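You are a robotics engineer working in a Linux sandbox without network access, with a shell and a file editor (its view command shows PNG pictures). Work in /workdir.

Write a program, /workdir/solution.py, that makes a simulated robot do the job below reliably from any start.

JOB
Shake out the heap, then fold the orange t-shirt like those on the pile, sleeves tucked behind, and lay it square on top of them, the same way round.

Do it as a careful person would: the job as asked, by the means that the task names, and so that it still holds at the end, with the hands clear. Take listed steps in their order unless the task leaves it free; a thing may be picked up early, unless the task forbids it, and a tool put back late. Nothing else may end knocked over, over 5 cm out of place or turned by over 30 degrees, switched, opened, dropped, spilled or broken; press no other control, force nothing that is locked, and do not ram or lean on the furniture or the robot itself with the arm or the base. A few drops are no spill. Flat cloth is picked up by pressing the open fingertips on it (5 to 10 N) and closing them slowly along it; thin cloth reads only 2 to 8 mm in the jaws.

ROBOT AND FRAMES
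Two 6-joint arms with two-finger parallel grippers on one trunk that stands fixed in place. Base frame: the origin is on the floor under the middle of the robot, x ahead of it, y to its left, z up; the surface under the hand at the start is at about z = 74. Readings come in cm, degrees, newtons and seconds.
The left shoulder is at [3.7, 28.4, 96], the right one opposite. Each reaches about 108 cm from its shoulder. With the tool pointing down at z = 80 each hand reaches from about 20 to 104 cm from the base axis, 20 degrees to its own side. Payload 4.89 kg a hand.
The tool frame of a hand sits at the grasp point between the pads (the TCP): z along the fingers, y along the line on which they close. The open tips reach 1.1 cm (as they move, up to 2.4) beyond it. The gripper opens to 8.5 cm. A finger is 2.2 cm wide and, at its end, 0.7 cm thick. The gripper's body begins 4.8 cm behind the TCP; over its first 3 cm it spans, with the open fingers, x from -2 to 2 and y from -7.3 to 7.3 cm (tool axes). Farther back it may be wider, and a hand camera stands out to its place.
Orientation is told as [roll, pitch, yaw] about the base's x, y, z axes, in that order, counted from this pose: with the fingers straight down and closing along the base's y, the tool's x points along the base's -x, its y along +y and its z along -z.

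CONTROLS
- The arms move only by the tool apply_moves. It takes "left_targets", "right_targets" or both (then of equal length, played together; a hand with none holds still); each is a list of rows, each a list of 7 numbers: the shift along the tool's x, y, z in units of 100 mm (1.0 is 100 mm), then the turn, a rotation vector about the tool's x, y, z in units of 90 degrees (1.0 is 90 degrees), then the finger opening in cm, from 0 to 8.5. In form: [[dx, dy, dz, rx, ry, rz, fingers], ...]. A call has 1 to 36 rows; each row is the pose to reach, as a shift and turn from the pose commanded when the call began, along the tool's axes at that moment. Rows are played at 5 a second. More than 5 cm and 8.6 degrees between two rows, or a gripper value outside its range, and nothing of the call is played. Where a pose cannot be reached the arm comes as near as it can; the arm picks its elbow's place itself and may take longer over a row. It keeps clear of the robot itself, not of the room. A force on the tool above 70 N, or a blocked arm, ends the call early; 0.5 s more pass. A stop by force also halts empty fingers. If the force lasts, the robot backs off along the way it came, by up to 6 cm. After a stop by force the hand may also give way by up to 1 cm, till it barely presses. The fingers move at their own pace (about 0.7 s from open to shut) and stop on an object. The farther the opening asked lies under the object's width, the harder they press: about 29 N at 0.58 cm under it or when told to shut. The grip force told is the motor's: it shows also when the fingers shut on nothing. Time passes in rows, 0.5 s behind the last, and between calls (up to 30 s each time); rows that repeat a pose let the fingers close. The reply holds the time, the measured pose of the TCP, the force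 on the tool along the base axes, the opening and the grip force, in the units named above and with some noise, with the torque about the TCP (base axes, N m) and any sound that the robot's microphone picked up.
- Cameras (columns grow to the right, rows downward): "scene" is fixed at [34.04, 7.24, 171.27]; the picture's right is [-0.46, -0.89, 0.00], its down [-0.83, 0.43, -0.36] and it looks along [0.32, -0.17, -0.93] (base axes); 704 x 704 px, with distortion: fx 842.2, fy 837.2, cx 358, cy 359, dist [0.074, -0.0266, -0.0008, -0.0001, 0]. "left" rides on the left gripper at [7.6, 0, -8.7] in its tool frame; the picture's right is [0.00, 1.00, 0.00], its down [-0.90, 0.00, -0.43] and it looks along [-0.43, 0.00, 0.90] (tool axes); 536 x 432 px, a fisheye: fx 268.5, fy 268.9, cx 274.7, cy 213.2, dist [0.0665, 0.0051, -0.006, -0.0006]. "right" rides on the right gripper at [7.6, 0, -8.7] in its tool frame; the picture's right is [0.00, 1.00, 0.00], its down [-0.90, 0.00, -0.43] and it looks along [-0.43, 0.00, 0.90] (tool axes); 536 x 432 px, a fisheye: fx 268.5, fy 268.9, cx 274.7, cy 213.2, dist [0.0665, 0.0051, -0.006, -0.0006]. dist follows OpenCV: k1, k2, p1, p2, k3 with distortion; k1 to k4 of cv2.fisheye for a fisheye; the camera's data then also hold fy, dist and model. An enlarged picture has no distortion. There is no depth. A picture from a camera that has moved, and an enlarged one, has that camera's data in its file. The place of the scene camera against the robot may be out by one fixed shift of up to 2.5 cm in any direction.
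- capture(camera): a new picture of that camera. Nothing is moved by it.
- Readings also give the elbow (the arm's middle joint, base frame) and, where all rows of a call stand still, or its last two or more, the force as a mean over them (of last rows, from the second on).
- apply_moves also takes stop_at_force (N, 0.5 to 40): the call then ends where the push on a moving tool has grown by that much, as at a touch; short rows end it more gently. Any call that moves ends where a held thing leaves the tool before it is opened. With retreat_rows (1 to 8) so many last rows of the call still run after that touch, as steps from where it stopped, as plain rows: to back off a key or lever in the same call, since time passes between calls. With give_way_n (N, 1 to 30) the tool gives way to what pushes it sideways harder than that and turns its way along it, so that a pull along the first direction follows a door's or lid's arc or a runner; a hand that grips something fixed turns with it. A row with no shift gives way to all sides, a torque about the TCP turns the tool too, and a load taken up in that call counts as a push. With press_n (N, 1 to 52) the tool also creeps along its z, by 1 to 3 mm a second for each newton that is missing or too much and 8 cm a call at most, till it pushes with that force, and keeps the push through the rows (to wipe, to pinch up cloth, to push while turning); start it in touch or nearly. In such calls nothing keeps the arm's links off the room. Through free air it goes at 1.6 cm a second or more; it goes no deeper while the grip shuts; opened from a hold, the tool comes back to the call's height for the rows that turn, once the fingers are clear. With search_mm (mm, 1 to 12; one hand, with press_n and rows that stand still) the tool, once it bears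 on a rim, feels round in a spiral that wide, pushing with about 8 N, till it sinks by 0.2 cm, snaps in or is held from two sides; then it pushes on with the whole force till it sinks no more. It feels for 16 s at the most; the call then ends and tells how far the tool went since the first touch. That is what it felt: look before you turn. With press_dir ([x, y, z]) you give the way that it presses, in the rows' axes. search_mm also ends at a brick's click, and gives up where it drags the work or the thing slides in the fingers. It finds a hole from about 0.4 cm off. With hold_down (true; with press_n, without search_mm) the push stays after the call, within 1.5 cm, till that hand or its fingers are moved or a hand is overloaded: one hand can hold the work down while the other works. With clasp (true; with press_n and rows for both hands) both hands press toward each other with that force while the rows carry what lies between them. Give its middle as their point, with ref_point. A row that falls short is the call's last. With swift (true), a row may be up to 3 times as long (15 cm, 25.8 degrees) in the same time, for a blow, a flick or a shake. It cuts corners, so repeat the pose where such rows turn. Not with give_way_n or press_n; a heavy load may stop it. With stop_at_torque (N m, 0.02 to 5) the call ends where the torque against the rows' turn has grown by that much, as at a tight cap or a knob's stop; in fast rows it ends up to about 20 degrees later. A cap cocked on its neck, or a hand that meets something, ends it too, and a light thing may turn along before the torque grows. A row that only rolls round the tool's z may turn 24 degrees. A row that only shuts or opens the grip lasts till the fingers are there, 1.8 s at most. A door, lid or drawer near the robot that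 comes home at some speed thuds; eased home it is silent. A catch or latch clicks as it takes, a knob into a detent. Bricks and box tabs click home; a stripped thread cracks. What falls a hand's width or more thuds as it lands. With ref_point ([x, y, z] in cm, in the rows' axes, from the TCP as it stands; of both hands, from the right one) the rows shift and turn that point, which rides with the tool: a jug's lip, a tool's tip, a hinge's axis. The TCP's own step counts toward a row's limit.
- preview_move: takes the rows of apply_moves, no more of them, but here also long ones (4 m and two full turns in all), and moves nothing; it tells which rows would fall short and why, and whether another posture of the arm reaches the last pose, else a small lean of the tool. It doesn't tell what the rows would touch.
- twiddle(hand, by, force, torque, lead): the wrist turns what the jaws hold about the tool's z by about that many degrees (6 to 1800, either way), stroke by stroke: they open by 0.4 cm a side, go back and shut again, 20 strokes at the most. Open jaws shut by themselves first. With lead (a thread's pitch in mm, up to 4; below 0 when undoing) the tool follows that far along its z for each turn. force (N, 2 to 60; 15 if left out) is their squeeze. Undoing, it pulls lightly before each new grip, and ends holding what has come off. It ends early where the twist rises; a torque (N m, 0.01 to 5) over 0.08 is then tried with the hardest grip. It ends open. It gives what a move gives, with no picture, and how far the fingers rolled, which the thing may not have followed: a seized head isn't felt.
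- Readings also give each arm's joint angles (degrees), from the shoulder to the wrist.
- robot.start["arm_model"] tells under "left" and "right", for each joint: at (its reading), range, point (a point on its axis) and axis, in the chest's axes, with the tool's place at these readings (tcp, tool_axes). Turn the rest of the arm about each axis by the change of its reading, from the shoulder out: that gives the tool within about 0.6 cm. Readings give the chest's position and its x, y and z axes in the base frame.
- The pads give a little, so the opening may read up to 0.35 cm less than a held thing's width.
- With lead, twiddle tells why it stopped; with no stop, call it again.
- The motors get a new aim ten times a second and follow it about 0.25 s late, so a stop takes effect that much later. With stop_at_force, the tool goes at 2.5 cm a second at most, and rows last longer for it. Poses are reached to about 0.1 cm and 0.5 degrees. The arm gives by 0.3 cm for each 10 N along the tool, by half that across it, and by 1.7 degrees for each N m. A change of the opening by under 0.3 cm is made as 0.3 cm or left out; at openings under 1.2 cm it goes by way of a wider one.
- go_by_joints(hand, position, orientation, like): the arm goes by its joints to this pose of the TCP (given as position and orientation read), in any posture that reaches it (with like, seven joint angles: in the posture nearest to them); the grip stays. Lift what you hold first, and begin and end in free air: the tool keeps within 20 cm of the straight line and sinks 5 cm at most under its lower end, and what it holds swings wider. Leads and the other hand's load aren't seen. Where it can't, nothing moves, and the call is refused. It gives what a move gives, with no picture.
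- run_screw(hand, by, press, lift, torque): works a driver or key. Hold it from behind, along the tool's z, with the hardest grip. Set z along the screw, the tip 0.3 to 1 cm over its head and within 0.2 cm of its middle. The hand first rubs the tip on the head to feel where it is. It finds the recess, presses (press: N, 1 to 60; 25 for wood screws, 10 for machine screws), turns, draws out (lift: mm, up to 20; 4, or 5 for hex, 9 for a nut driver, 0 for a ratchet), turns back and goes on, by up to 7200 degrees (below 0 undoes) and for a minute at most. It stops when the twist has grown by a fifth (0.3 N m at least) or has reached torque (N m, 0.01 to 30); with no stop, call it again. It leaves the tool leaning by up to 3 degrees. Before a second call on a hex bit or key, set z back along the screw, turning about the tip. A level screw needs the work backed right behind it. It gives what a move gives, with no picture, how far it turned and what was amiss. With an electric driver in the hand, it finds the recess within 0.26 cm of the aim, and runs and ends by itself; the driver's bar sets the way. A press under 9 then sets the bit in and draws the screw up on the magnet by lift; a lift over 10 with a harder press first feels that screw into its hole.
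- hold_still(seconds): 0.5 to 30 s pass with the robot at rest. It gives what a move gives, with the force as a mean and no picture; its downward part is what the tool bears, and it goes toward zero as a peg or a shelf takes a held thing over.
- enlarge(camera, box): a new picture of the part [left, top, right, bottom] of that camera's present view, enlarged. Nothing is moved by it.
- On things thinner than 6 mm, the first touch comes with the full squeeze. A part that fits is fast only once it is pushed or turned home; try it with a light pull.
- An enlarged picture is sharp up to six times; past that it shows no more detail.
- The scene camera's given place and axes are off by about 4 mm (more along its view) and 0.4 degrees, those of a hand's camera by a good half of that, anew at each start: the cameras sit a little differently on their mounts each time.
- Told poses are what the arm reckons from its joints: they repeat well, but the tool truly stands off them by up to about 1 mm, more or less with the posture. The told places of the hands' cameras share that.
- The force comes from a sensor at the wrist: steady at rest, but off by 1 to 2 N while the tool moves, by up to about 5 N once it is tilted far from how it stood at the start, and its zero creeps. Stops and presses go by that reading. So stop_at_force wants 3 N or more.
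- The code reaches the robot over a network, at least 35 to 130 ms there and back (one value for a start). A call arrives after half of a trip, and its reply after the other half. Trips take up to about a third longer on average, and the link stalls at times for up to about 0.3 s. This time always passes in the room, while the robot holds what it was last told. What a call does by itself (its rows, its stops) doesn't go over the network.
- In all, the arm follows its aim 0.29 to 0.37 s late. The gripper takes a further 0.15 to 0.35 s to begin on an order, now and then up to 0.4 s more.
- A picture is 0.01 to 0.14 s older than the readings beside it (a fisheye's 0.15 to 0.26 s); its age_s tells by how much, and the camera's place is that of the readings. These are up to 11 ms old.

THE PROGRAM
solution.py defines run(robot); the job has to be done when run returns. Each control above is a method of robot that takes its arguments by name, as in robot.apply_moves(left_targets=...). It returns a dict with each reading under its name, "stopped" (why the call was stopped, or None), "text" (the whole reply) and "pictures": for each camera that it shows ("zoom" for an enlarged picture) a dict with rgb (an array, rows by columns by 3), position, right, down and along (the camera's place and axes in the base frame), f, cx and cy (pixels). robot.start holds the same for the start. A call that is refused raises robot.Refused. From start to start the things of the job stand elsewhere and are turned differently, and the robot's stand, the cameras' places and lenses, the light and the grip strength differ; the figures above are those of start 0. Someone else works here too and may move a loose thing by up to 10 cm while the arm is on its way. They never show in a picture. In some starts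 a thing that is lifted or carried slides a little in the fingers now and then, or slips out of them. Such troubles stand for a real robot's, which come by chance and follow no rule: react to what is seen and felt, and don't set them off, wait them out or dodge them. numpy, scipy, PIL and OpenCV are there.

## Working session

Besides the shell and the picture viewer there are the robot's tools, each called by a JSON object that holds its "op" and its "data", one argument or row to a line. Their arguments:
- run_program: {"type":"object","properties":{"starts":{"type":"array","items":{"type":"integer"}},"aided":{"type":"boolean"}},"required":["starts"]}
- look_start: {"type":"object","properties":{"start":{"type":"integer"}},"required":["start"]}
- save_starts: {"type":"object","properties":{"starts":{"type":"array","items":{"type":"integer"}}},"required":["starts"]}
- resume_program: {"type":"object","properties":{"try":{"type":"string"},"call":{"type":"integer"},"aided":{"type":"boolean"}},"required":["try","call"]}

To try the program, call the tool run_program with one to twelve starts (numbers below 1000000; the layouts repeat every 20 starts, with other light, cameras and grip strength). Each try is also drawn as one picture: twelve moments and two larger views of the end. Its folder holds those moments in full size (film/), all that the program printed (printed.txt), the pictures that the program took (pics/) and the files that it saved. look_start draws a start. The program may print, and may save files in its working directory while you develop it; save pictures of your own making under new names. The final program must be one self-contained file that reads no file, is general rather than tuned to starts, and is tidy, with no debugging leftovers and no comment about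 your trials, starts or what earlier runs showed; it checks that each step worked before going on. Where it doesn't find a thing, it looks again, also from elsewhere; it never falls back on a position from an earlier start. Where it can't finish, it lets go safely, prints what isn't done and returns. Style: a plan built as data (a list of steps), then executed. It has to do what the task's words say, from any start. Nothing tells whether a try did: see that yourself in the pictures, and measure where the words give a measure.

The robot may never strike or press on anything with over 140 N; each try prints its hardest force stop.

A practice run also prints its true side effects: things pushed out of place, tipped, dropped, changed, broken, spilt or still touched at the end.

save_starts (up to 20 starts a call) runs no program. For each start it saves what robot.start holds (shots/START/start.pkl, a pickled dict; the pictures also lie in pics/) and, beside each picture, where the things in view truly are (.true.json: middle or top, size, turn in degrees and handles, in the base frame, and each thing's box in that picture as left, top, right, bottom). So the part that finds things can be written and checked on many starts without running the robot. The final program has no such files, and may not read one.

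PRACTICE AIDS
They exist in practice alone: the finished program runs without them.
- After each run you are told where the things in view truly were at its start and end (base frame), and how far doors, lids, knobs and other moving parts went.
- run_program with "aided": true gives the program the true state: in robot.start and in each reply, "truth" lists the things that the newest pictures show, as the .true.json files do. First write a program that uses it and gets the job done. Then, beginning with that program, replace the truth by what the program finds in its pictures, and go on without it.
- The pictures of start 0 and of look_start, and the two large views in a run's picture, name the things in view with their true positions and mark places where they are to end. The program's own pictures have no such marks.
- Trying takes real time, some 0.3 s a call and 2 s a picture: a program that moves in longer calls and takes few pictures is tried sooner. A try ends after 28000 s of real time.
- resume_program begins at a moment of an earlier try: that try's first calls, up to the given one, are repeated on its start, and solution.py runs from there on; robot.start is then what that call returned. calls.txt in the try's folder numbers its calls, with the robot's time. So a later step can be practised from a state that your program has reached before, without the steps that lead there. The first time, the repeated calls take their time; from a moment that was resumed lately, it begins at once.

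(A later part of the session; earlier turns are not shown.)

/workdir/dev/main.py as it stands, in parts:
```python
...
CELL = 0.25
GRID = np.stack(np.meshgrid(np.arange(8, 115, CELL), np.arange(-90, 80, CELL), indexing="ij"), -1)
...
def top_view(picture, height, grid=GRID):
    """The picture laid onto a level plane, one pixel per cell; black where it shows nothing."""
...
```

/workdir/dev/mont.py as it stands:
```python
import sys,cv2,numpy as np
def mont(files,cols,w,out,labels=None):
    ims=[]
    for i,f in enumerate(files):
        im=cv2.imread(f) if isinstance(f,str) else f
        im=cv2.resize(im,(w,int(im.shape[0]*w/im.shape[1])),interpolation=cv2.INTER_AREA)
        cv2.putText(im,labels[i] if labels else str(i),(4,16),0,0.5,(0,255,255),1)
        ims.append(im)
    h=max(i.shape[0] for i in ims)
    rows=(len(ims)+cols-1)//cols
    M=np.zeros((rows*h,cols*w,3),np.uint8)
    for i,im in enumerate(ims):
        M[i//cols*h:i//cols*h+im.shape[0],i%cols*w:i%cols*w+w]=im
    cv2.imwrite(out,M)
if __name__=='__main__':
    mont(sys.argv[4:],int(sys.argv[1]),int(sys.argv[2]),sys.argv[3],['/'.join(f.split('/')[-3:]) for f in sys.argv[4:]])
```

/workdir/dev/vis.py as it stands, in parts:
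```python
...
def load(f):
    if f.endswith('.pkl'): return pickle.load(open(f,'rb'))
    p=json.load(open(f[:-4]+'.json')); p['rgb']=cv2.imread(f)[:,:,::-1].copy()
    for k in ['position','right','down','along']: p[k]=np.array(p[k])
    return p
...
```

```bash
cd /workdir; ls runs/006_start0 runs/007_start8 runs/008_start0 | grep pkl; for r in 008 009 010 011 012; do echo == $r; grep -v '^ *$' runs/${r}_start0/printed.txt | cut -c1-220 | head -14; done; python3 /tmp/w/zoom.py 4 400 '(26,22)' /tmp/w/a.png 'runs/00[6-9]_*/look*.pkl' 'runs/01[0-2]_*/look*.pkl'
```

```text
look01_start.pkl
look02_hem.pkl
look03_half.pkl
look04_tuck.pkl
look05_tuck.pkl
look06_final.pkl
look01_start.pkl
look02_hem.pkl
look03_tuck.pkl
look04_tuck.pkl
look05_final.pkl
look01_final.pkl
== 008
Room(top=74.0, near=22, far=102, wall=-62, right=-29.8, left=55)
   #1 rows 16 t 224.4 +3.9 real 6 L [38.1, 11.0, 76.3] [0, 0, 90] o7.07 F[-0.3, 0.2, 4.2] R [37.8, -7.9, 76.3] [0, 0, 90] o7.04 F[0.0, 0.9, 3.7]  
   #2 rows 8 t 227.8 +3.4 real 33 L [38.0, 11.1, 77.1] [0, 0, 90] o0.83 F[-0.7, 0.6, 11.2] R [38.1, -7.8, 76.9] [0, 0, 90] o0.80 F[0.6, 0.9, 13.4] {'press_n': 7} 
   #3 rows 14 t 232.2 +4.4 real 37 L [61.8, 11.2, 121.0] [0, 0, 90] o0.80 F[0.2, 0.0, -1.3] R [61.9, -8.0, 120.7] [0, 0, 90] o0.77 F[-0.5, 0.6, 0.1]  
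   #5 truth [[55.8, 1.2, 98.0], [55.3, -2.4, 99.6], [62.9, -4.2, 98.1], [59.0, 7.8, 94.2]] [66.7, 3.8, 87.6] 0.09 123.4
   #6 rows 17 t 236.7 +4.5 real 31 L [71.0, -33.4, 117.2] [-15, 56, 84] o0.80 F[0.6, -4.6, -0.6] R [72.5, -53.7, 118.2] [5, 24, 93] o0.77 F[0.6, 2.1, 2.2]  
   #8 truth [[66.1, -46.1, 97.7], [66.5, -50.5, 95.0], [72.2, -52.4, 94.0], [66.6, -39.6, 93.9]] [75.7, -39.7, 86.4] 0.09 120.8
   #9 rows 24 t 242.3 +5.6 real 47 L [39.9, -35.2, 93.7] [4, 36, 90] o4.99 F[0.3, -0.5, 0.5] R [40.5, -54.9, 93.9] [10, 24, 94] o5.06 F[0.0, -0.5, 1.9]  
   #10 rows 14 t 245.9 +3.6 real 3 L [41.8, 18.0, 132.0] [0, 0, 0] o4.99 F[-0.3, -0.2, 0.3] R [50.4, -41.6, 131.0] [0, 8, 0] o8.51 F[-0.6, 0.8, 0.5]  
{'name': 'orange t-shirt', 'centre': [46.3, -45.7, 79.5], 'corners': [[32.6, -32.2, 80.6], [31.8, -59.8, 80.7], [63.2, -61.1, 76.5], [60.3, -30.1, 76.9]], 'top_z': 82.9, 'own_corners': [[49.4, -46.4, 78.1], [49.3, -51.2,
..........
== 009
Room(top=74.0, near=22, far=102, wall=-62, right=-29.8, left=55)
   #1 rows 16 t 224.4 +3.9 real 7 L [38.0, 12.0, 76.4] [-1, 38, 90] o7.04 F[0.7, -1.7, 4.3] R [37.7, -7.1, 76.5] [0, 31, 90] o6.94 F[0.4, -0.6, 7.0]  
   #2 rows 8 t 227.4 +3.0 real 28 L [38.1, 12.6, 76.9] [0, 38, 90] o0.77 F[3.3, -1.6, 13.3] R [38.1, -6.6, 77.0] [-1, 31, 90] o0.93 F[1.8, 0.7, 16.9] {'press_n': 7} 
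   #3 rows 13 t 231.5 +4.1 real 32 L [62.2, 12.8, 116.2] [1, 38, 90] o0.77 F[0.9, -1.1, -0.4] R [62.0, -6.9, 116.4] [0, 31, 90] o0.70 F[0.0, 0.3, 1.4]  
   #5 truth [[55.2, 1.6, 92.6], [56.9, -2.6, 94.9], [62.2, -7.8, 89.7], [57.9, 9.5, 89.2]] [65.6, 4.5, 82.6] 0.1 118.5
   #6 rows 15 t 236.0 +4.5 real 29 L [65.5, -32.2, 116.9] [0, 38, 92] o0.77 F[0.6, -2.4, 0.0] R [66.2, -53.0, 117.1] [0, 31, 92] o0.70 F[0.0, 0.5, 0.7]   left hand out of reach, approached as far as the arm can: row 14 (
   #7 truth [[58.8, -43.1, 92.8], [60.6, -48.8, 95.6], [66.0, -53.4, 90.4], [61.9, -35.6, 89.8]] [69.3, -40.9, 83.3] 0.09 119.2
   #10 truth [[58.9, -43.0, 92.7], [60.6, -48.8, 95.6], [66.0, -53.4, 90.4], [61.8, -35.5, 89.8]] [69.3, -40.9, 83.3] 0.09 119.2
   #11 rows 25 t 244.0 +5.8 real 41 L [38.7, -30.2, 94.0] [10, 38, 98] o4.96 F[1.0, -0.3, 0.4] R [39.4, -49.9, 94.0] [9, 31, 97] o5.06 F[0.7, 0.3, 1.6]  
   #12 rows 13 t 247.3 +3.3 real 2 L [42.3, 17.9, 132.1] [0, 0, 0] o4.96 F[0.2, -0.4, -0.7] R [50.6, -41.8, 131.0] [0, 8, 0] o8.51 F[0.3, 0.7, 0.5]  
{'name': 'orange t-shirt', 'centre': [47.5, -45.8, 79.2], 'corners': [[32.3, -32.9, 80.4], [33.7, -60.3, 81.1], [66.0, -59.2, 77.9], [62.5, -27.5, 74.2]], 'top_z': 83.2, 'own_corners': [[49.1, -41.2, 79.2], [47.3, -51.0,
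..........
== 010
Room(top=74.0, near=22, far=102, wall=-62, right=-29.8, left=55)
   #1 rows 16 t 224.4 +3.9 real 8 L [38.1, 9.0, 76.5] [0, -34, -90] o7.04 F[-0.1, -1.6, 5.5] R [37.7, -5.7, 76.6] [0, 25, 90] o7.07 F[0.7, -0.6, 7.0]  
   #2 rows 8 t 227.9 +3.5 real 38 L [37.9, 9.6, 77.0] [0, -34, -90] o0.83 F[-0.9, -0.8, 16.7] R [38.1, -5.3, 77.2] [0, 25, 90] o0.83 F[3.2, -1.1, 16.1] {'press_n': 7} 
   #3 rows 13 t 232.1 +4.2 real 35 L [61.5, 7.5, 116.4] [14, -33, -98] o0.77 F[-0.1, -2.0, -0.4] R [61.7, -3.6, 116.3] [-12, 24, 85] o0.70 F[1.1, -0.4, 1.0]  
   #5 truth [[54.6, 1.5, 92.9], [54.7, 0.9, 96.1], [61.3, -12.1, 86.0], [59.7, 6.5, 89.3]] [69.4, 5.7, 84.0] 0.09 119.1
   #6 rows 14 t 236.4 +4.3 real 38 L [64.9, -35.2, 115.7] [15, -33, -96] o0.77 F[-0.2, -2.7, -0.2] R [65.4, -47.6, 116.2] [-13, 24, 86] o0.70 F[0.6, -0.5, 0.4]   left hand out of reach, approached as far as the arm can: 
   #8 truth [[58.3, -42.5, 92.3], [59.1, -42.9, 95.6], [65.6, -56.8, 85.8], [62.9, -36.0, 88.7]] [72.1, -38.4, 83.2] 0.09 118.4
   #9 rows 25 t 237.6 +1.2 real 9 L [65.0, -35.5, 115.5] [15, -33, -96] o0.77 F[-0.2, -2.2, 0.1] R [65.4, -48.7, 115.2] [-13, 24, 87] o0.70 F[1.2, -0.4, 1.9]   left hand out of reach, approached as far as the arm can: ro
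   #10 rows 13 t 241.9 +4.3 real 25 L [42.2, 18.0, 132.1] [0, 0, 0] o4.96 F[-0.1, -0.2, 0.1] R [50.6, -41.6, 131.0] [0, 8, 0] o8.29 F[-0.2, 0.7, 0.2]  
{'name': 'orange t-shirt', 'centre': [63.4, -44.0, 80.4], 'corners': [[56.5, -57.8, 78.1], [71.9, -57.6, 76.7], [71.4, -30.1, 74.7], [58.2, -28.8, 85.1]], 'top_z': 90.0, 'own_corners': [[58.0, -42.3, 78.6], [56.8, -45.5,
..........
== 011
Room(top=74.0, near=22, far=102, wall=-62, right=-29.8, left=55)
   #1 rows 17 t 225.4 +4.9 real 11 L [62.2, 11.5, 76.5] [0, -34, -90] o7.04 F[0.7, -0.8, 0.7] R [62.0, -6.5, 76.4] [0, 28, 90] o7.04 F[0.2, -0.4, 3.4]  
   #2 rows 8 t 228.6 +3.2 real 26 L [62.3, 11.8, 76.9] [0, -34, -90] o0.67 F[-1.0, -0.4, 17.5] R [62.4, -6.3, 77.0] [0, 28, 90] o1.66 F[-0.7, 0.8, 15.5] {'press_n': 7} 
   #3 rows 10 t 232.2 +3.6 real 28 L [44.5, 12.1, 108.2] [12, -33, -97] o0.64 F[0.0, -2.0, 0.4] R [44.4, -6.3, 108.4] [-11, 28, 85] o0.70 F[0.9, -0.1, 1.6]  
   #5 truth [[51.2, 12.7, 74.2], [47.3, -6.3, 74.2], [46.9, 0.0, 98.4], [47.5, 5.3, 98.3]] [47.6, 2.8, 98.7] 0.16 109.2
   #6 rows 15 t 236.1 +3.9 real 30 L [31.9, -35.9, 108.9] [12, -33, -94] o0.64 F[-0.1, -2.0, -0.1] R [32.3, -54.4, 109.0] [-12, 27, 87] o0.70 F[0.6, -0.4, 1.2]  
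   #8 truth [[39.3, -9.4, 74.2], [44.6, -29.6, 75.3], [34.4, -46.8, 99.5], [35.3, -42.5, 99.1]] [35.2, -45.0, 99.5] 0.23 109.7
   #9 rows 22 t 241.3 +5.2 real 39 L [54.1, -30.5, 93.6] [35, -29, -106] o7.01 F[-0.8, -4.3, 0.8] R [54.6, -49.0, 93.6] [-33, 24, 77] o7.04 F[1.1, -1.2, 1.2]  
   #10 rows 14 t 245.4 +4.1 real 4 L [42.0, 18.0, 131.6] [0, 0, 0] o7.01 F[-0.1, -0.2, -0.4] R [50.5, -41.8, 131.0] [0, 8, 0] o8.51 F[0.3, 1.1, 0.6]  
{'name': 'orange t-shirt', 'centre': [45.4, -38.9, 78.6], 'corners': [[27.6, -22.9, 74.8], [44.9, -56.5, 78.4], [61.1, -56.8, 78.1], [40.6, -8.9, 74.3]], 'top_z': 83.5, 'own_corners': [[39.3, -9.4, 74.2], [44.6, -29.5, 7
..........
== 012
Room(top=74.0, near=22, far=102, wall=-62, right=-29.8, left=55)
   #1 rows 16 t 225.3 +4.8 real 13 L [37.9, 11.2, 76.6] [0, -8, -90] o7.04 F[0.4, -0.2, 1.0] R [37.5, -8.1, 76.7] [0, -8, 90] o7.04 F[1.1, 0.6, 1.1]  
   #2 rows 8 t 228.1 +2.8 real 25 L [38.0, 11.4, 77.0] [0, -8, -90] o0.83 F[0.7, 0.0, 10.8] R [38.1, -8.0, 77.0] [0, -8, 90] o0.80 F[0.0, 2.5, 9.7] {'press_n': 7} 
   #3 rows 13 t 231.4 +3.3 real 28 L [69.6, 7.4, 111.8] [10, -8, -91] o0.77 F[-1.0, -1.8, -0.7] R [69.6, -4.2, 111.9] [-10, -8, 91] o0.70 F[-1.1, 1.4, -0.4]  
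   #5 truth [[62.3, 1.9, 88.4], [61.0, -3.3, 90.6], [72.3, -1.3, 89.7], [68.0, 4.9, 83.6]] [76.3, 3.2, 78.4] 0.09 114.0
   #6 rows 7 t 233.8 +2.4 real 14 L [57.6, 7.6, 98.3] [10, -8, -92] o0.77 F[-0.2, -1.8, 0.1] R [57.6, -4.2, 98.3] [-10, -8, 91] o0.70 F[-0.2, 0.5, 0.2]  
   #8 truth [[53.3, 2.8, 75.1], [49.3, -2.7, 76.7], [62.1, -1.3, 76.5], [61.5, 5.6, 74.1]] [72.2, 3.6, 75.0] 0.14 100.4
   #9 rows 16 t 237.8 +4.0 real 30 L [36.0, 11.7, 86.4] [0, -8, -90] o4.96 F[0.2, -0.2, -0.5] R [36.0, -8.3, 86.5] [0, -8, 90] o4.99 F[0.4, 1.3, 0.1]  
   #11 rows 13 t 241.3 +3.5 real 3 L [42.2, 18.0, 144.0] [0, 0, 0] o8.51 F[0.0, 0.0, -0.5] R [42.0, -17.9, 144.0] [0, 0, 0] o8.48 F[0.2, 0.6, 0.3]  
   #12 rows 2 t 242.3 +1.0 real 1 L [41.8, 18.0, 144.0] [0, -8, 0] o8.51 F[-0.7, -1.2, 0.5] R [41.9, -18.0, 144.1] [0, -8, 0] o8.48 F[-0.4, 0.2, 1.2]  
   #13 truth [[48.4, 4.0, 74.1], [45.7, -3.0, 74.1], [54.9, -2.1, 75.3], [56.9, 5.8, 74.1]] [67.7, 2.2, 75.1] 0.32 79.6
LOOK 1 tablefinal call 15 area 968.0
..........
```

View /tmp/w/a.png

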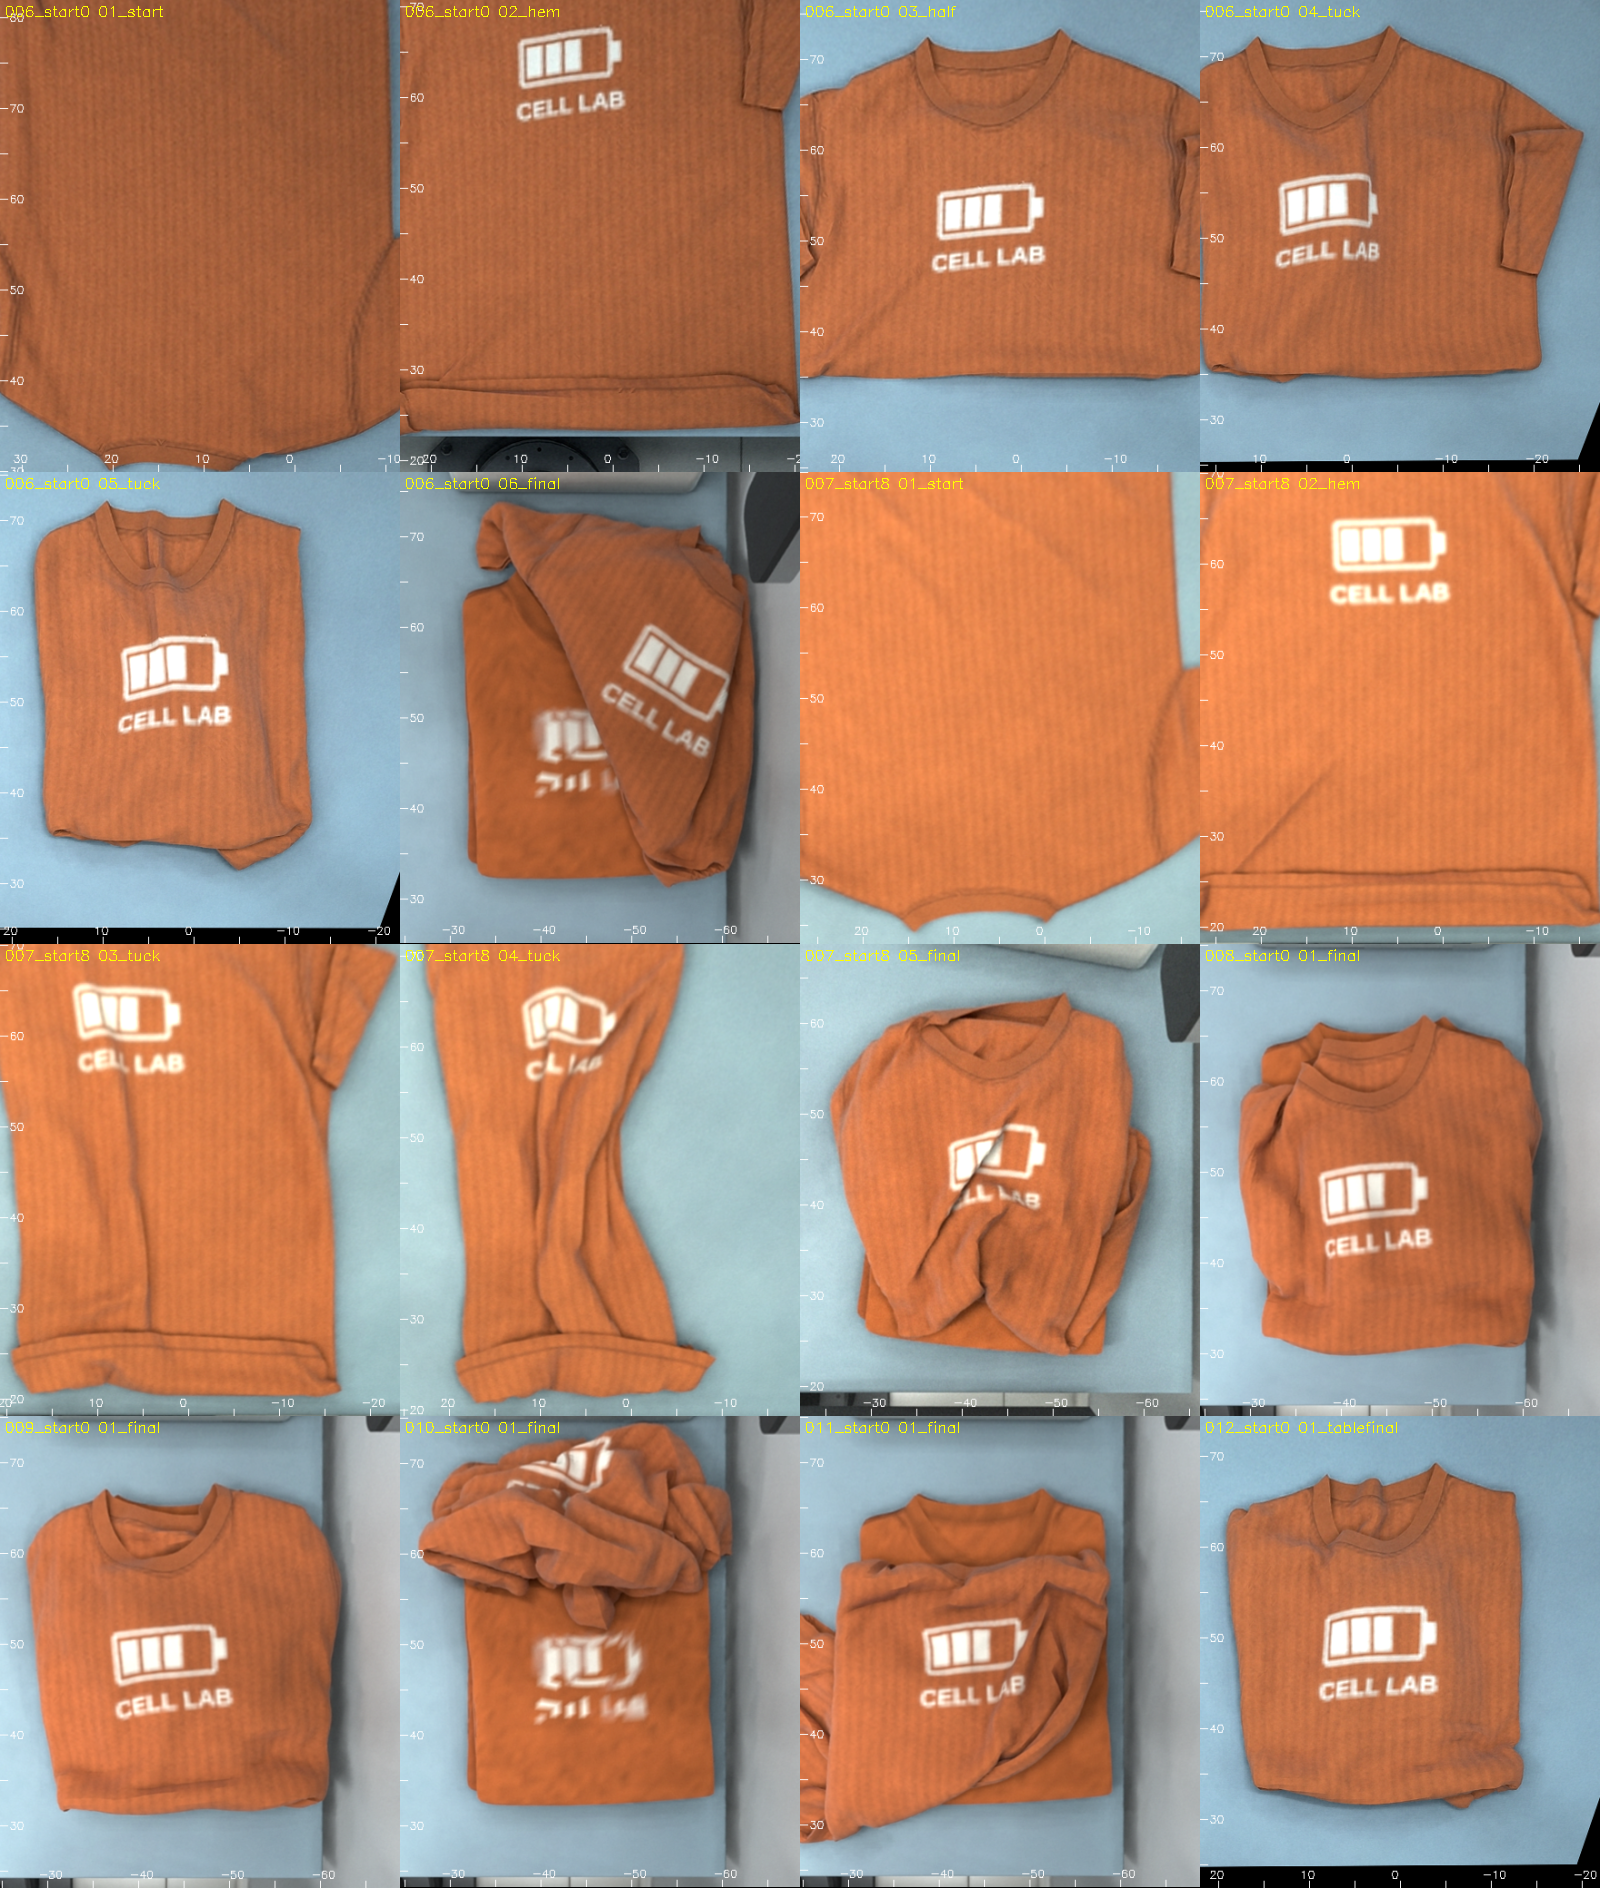

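```bash
cd /workdir; ls runs/009_start0/pics runs/012_start0/pics runs/008_start0/pics; python3 dev/mont.py 4 420 /tmp/w/a.png runs/009_start0/film/0[3-9]*.png $(ls runs/009_start0/pics/*.png | head -5) $(ls runs/012_start0/pics/*.png | head -4)
```

```text
runs/008_start0/pics:
128_zoom.json
128_zoom.png
133_scene.json
133_scene.png
134_left.json
134_left.png
136_scene.json
136_scene.png
137_left.json
137_left.png
140_right.json
140_right.png
141_zoom.json
141_zoom.png
142_scene.json
142_scene.png

runs/009_start0/pics:
129_zoom.json
129_zoom.png
133_scene.json
133_scene.png
134_left.json
134_left.png
136_left.json
136_left.png
138_scene.json
138_scene.png
139_left.json
139_left.png
142_right.json
142_right.png
143_zoom.json
143_zoom.png
144_scene.json
144_scene.png

runs/012_start0/pics:
129_zoom.json
129_zoom.png
133_scene.json
133_scene.png
134_left.json
134_left.png
136_scene.json
136_scene.png
137_left.json
137_left.png
139_scene.json
139_scene.png
142_left.json
142_left.png
143_right.json
143_right.png
144_zoom.json
144_zoom.png
```

View /tmp/w/a.png

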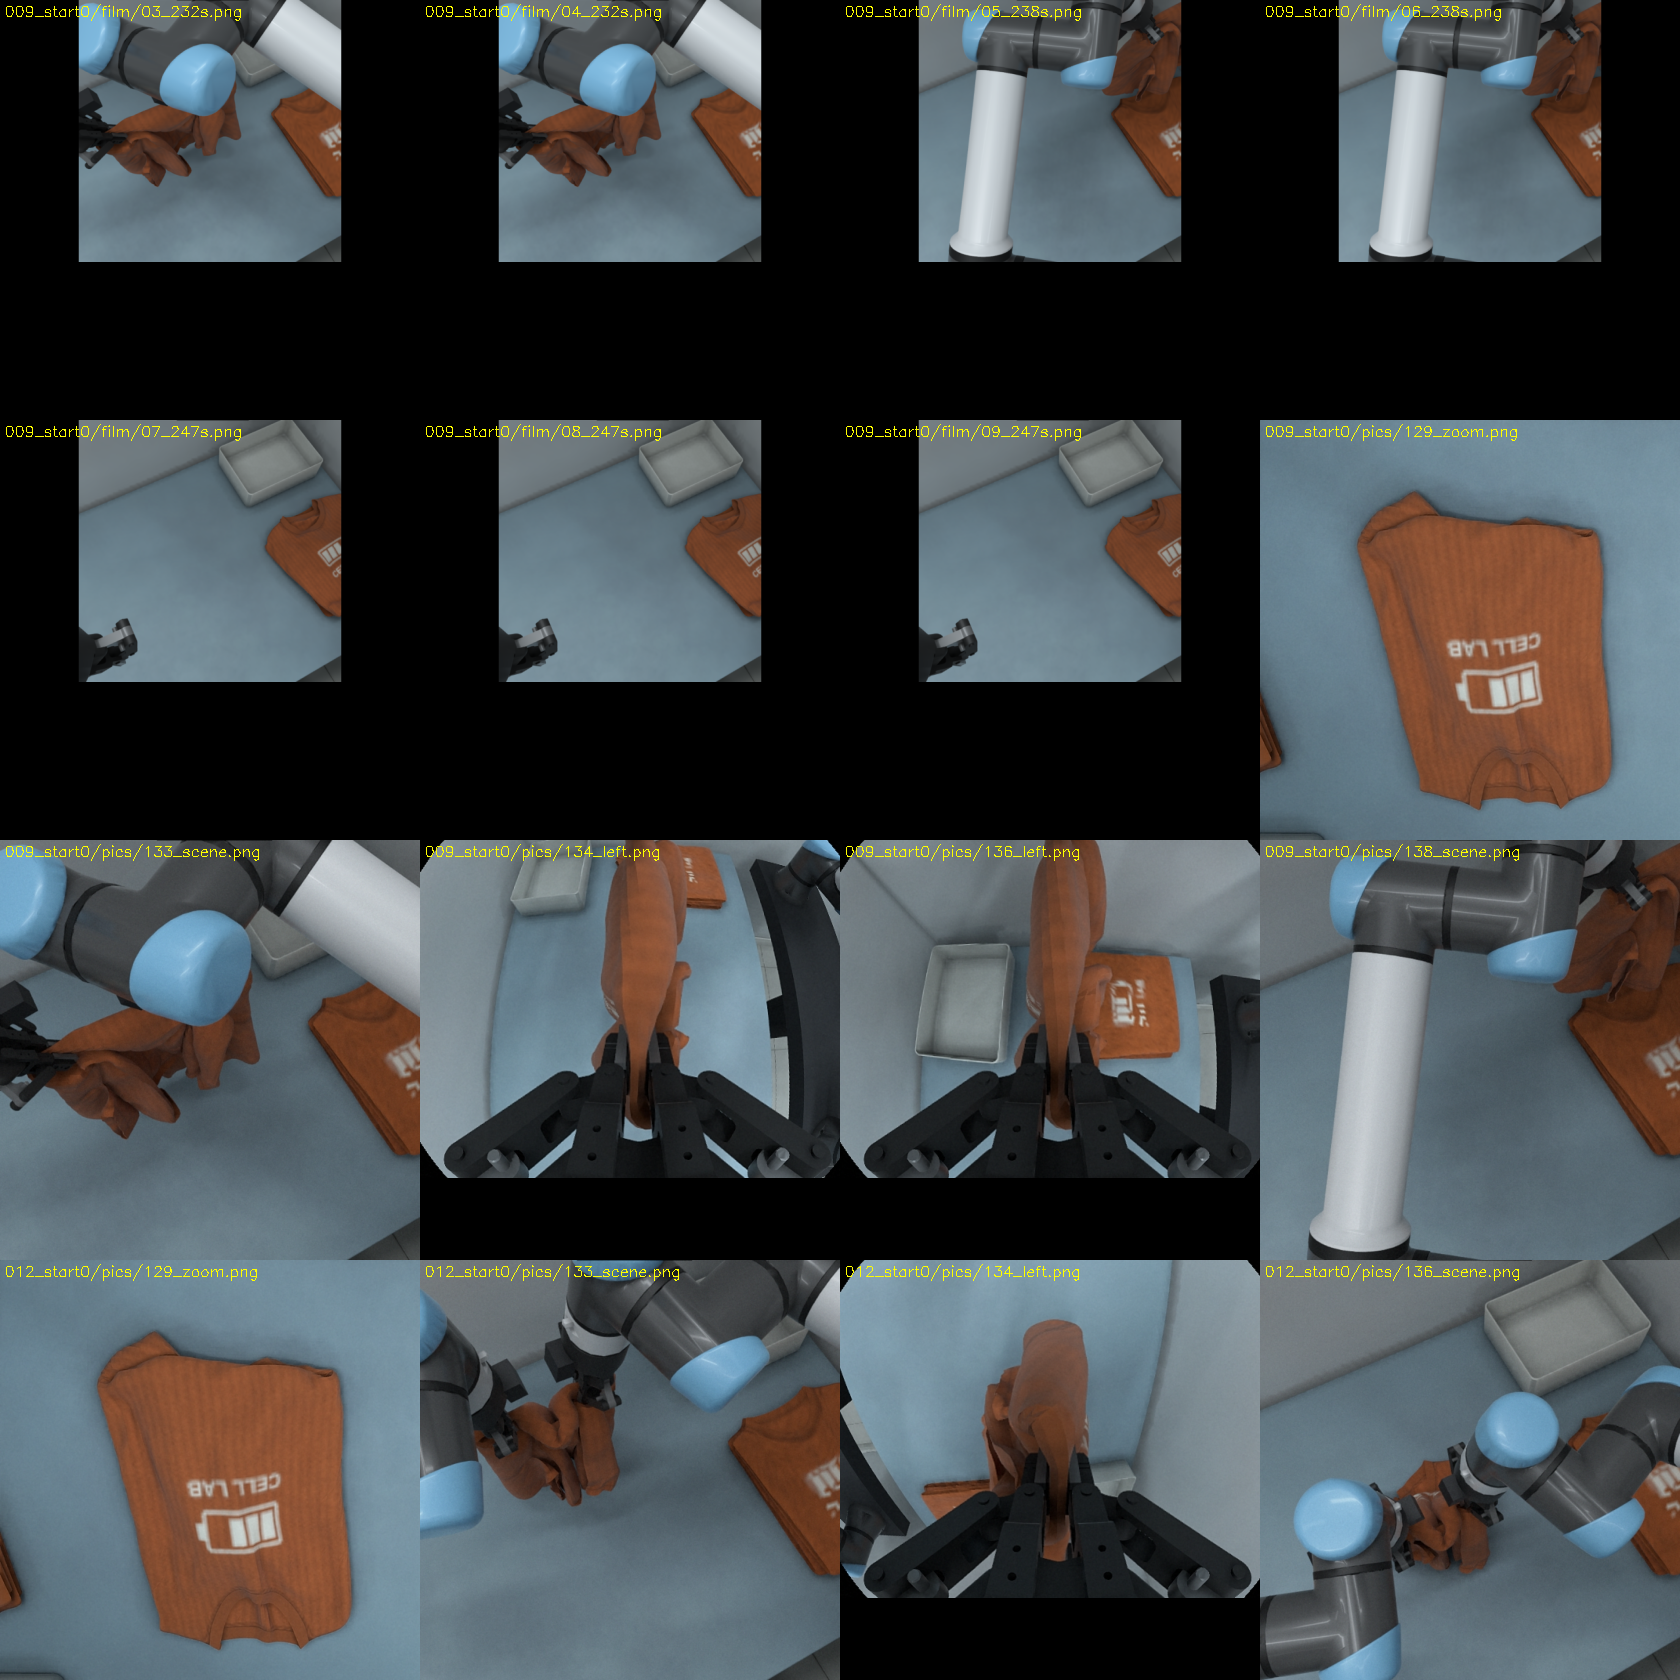

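```bash
cd /workdir; grep -vE '^ *$' runs/013_start9/printed.txt | grep -E 'STEP|Could|While|TURN|#8[0-5] |#9[7-9] |#10[0-4] ' | cut -c1-420 | head -50; cat /tmp/w/show.py | head -30
```

```text
STEP find the table and the pile call 0 t 0.0
STEP shake out the heap call 9 t 7.9
STEP open the shirt until its hem is free call 35 t 70.5
   #80 rows 16 t 189.9 +4.0 real 4 L [42.0, 18.0, 143.9] [0, -8, 0] o8.52 F[-0.4, -1.0, 0.2] R [42.2, -17.9, 143.9] [0, -8, 0] o8.52 F[-0.5, 0.6, -0.2]  
Could not open the shirt until its hem is free: the hem does not come free
   #84 rows 1 t 191.3 +1.4 real 1 L [42.0, 18.0, 143.9] [0, -8, 0] o8.52 F[-0.3, -0.9, 0.0] R [42.2, -17.9, 143.9] [0, -8, 0] o8.52 F[-0.4, 0.8, -0.1]  
   #85 rows 7 t 193.4 +2.1 real 1 L [41.9, 18.1, 150.0] [0, -8, 0] o4.53 F[-0.3, -0.5, -0.2] R [42.1, -17.9, 149.9] [0, -8, 0] o4.53 F[-0.5, 0.5, 0.8]   left hand out of reach, approached as far as the arm can: row 6 (row 6: joint 3 at its end (1 is at the shoulder); short by 2.5 cm and 0.0 degrees) right hand out of reach, approached as far as the arm can: row 6 (row 6: joint 3 at its end (1 is at the shoulder); sho
   #97 rows 2 t 204.9 +1.0 real 1 L [41.6, 18.3, 150.6] [0, -9, 0] o4.53 F[-0.4, -0.8, 0.0] R [41.8, -18.1, 150.4] [0, -9, 0] o4.53 F[-1.0, 0.2, 0.0]   left hand out of reach, approached as far as the arm can: row 1 (row 1: joint 3 at its end (1 is at the shoulder); short by 2.7 cm and 1.0 degrees) right hand out of reach, approached as far as the arm can: row 1 (row 1: joint 3 at its end (1 is at the shoulder); shor
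   #98 rows 2 t 205.8 +0.9 real 3 L [41.6, 18.3, 150.6] [0, -9, 0] o4.53 F[-0.4, -0.7, -0.1] R [41.8, -18.1, 150.5] [0, -9, 0] o4.53 F[-0.9, 0.7, 0.0]   left hand out of reach, approached as far as the arm can: row 1 (row 1: joint 3 at its end (1 is at the shoulder); short by 2.7 cm and 1.0 degrees) right hand out of reach, approached as far as the arm can: row 1 (row 1: joint 3 at its end (1 is at the shoulder); sho
While letting go: the arms cannot follow their way
   #99 rows 1 t 206.8 +1.0 real 1 L [41.6, 18.3, 150.6] [0, -9, 0] o4.53 F[-0.3, -0.9, 0.1] R [41.8, -18.1, 150.5] [0, -9, 0] o4.53 F[-0.6, 0.3, -0.1]  
   #100 rows 7 t 208.4 +1.6 real 2 L [41.6, 18.4, 150.7] [0, -9, 0] o4.53 F[-0.6, -0.8, 0.0] R [41.8, -18.1, 150.5] [0, -9, 0] o4.53 F[-0.5, 0.3, -0.6]   left hand out of reach, approached as far as the arm can: row 4 (row 4: joint 3 at its end (1 is at the shoulder); short by 0.6 cm and 0.0 degrees) right hand out of reach, approached as far as the arm can: row 4 (row 4: joint 3 at its end (1 is at the shoulder); sh
   #101 rows 4 t 209.3 +0.9 real 1 L [41.6, 18.4, 150.7] [0, -9, 0] o4.53 F[-0.4, -1.2, -0.4] R [41.7, -18.2, 150.6] [1, -9, 0] o4.53 F[-0.2, 0.3, -0.5]   left hand out of reach, approached as far as the arm can: row 1 (row 1: joint 3 at its end (1 is at the shoulder); short by 2.0 cm and 0.0 degrees) right hand out of reach, approached as far as the arm can: row 1 (row 1: joint 3 at its end (1 is at the shoulder); s
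   #102 rows 4 t 210.3 +1.0 real 1 L [41.6, 18.4, 150.8] [-1, -9, 0] o4.53 F[-0.1, -1.4, -0.3] R [41.7, -18.2, 150.7] [1, -9, 0] o4.53 F[-0.6, 0.0, -0.1]   left hand out of reach, approached as far as the arm can: row 1 (row 1: joint 3 at its end (1 is at the shoulder); short by 2.0 cm and 0.0 degrees) right hand out of reach, approached as far as the arm can: row 1 (row 1: joint 3 at its end (1 is at the shoulder); 
   #103 rows 3 t 211.2 +0.9 real 1 L [41.5, 18.4, 150.8] [-1, -10, 0] o4.53 F[-0.4, -1.2, -0.2] R [41.7, -18.2, 150.7] [1, -9, 0] o4.53 F[-0.7, 0.9, -0.2]   left hand out of reach, approached as far as the arm can: row 1 (row 1: joint 3 at its end (1 is at the shoulder); short by 3.9 cm and 0.0 degrees) right hand out of reach, approached as far as the arm can: row 1 (row 1: joint 3 at its end (1 is at the shoulder);
   #104 rows 3 t 212.5 +1.3 real 1 L [41.5, 18.4, 150.9] [-1, -10, 0] o4.53 F[-0.6, -0.9, -0.3] R [41.7, -18.2, 150.7] [1, -9, 0] o4.53 F[-0.3, 0.4, -0.4]   left hand out of reach, approached as far as the arm can: row 1 (row 1: joint 3 at its end (1 is at the shoulder); short by 3.6 cm and 0.0 degrees) right hand out of reach, approached as far as the arm can: row 1 (row 1: joint 3 at its end (1 is at the shoulder);
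While letting go: the arms cannot follow their way
While letting go: the arms cannot follow their way
STEP shake out the heap call 128 t 236.1
STEP open the shirt until its hem is free call 154 t 299.1
STEP lay it flat and face up call 178 t 361.7
STEP fold the lower half behind call 202 t 421.0
STEP tuck the left side and sleeve behind call 212 t 443.4
STEP tuck the right side and sleeve behind call 222 t 463.8
Could not tuck the right side and sleeve behind: the fold came undone
While letting go: the arms cannot follow their way
While letting go: the arms cannot follow their way
While letting go: the arms cannot follow their way
STEP shake out the heap call 277 t 532.0
STEP open the shirt until its hem is free call 303 t 593.2
STEP lay it flat and face up call 315 t 622.2
TURN ROUND
STEP fold the lower half behind call 350 t 710.3
STEP tuck the left side and sleeve behind call 360 t 733.3
STEP tuck the right side and sleeve behind call 370 t 754.5
STEP lay it square on the pile call 380 t 774.7
import sys, glob, pickle, os
sys.path.insert(0,'/workdir/dev')
import numpy as np, cv2
from core import *
from mont import mont
def disp(view):
    return np.ascontiguousarray(view[::-1, ::-1, ::-1])
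def tv(f, cam='left'):
    d=pickle.load(open(f,'rb'))
    v=top_view(d['pics'][cam],74.4)
    if 'zoom' in d['pics']:
        z=top_view(d['pics']['zoom'],74.4); m=z.sum(-1)>0; v[m]=z[m]
    return v,d
if __name__=='__main__':
    pats=sys.argv[4:]
    fs=[]
    for p in pats: fs+=sorted(glob.glob(p))
    ims=[];labs=[]
    for f in fs:
        v,d=tv(f)
        ims.append(disp(v[20:420,160:620])); labs.append(f.split('/')[-2].split('_')[1]+' '+os.path.basename(f)[4:-4])
    mont(ims,int(sys.argv[1]),int(sys.argv[2]),sys.argv[3],labs)
```

```bash
cd /workdir; cat > /tmp/w/show2.py <<'EOF'
import sys, glob, pickle, os, re
sys.path.insert(0,'/workdir/dev')
import numpy as np, cv2
from main import *
from mont import mont
fs=[]
for p in sys.argv[4:]: fs+=sorted(glob.glob(p),key=lambda f:(f.split('/')[-2][:3],int(re.search(r'start(\d+)',f)[1]),f))
ims=[];labs=[]
for f in fs:
    d=pickle.load(open(f,'rb'))
    v=top_view(d['pics']['left'],74.4); z=top_view(d['pics']['zoom'],74.4); m=z.sum(-1)>0; v[m]=z[m]
    v=np.clip(v*1.3,0,255).astype(np.uint8)
    t=next((t for t in d['truth'] or [] if t['name']=='orange t-shirt'),None)
    if t:
        for p,c in zip(t['own_corners']+[t['neck']],[(0,255,0)]*2+[(0,0,255)]*2+[(255,255,0)]):
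            q=((np.array(p[:2])-GRID[0,0])/CELL).astype(int); cv2.circle(v,(int(q[1]),int(q[0])),4,c,-1)
    ims.append(v[::-1,::-1,::-1][30:,60:-140].copy()); labs.append(f.split('/')[-2][4:]+' '+os.path.basename(f)[4:-4])
mont(ims,int(sys.argv[1]),int(sys.argv[2]),sys.argv[3],labs)
EOF
python3 /tmp/w/show2.py 5 340 /tmp/w/a.png 'runs/013_start9/look[01]*.pkl' 'runs/013_start9/look2[0-5]*.pkl'
```

```text
(no output)
```

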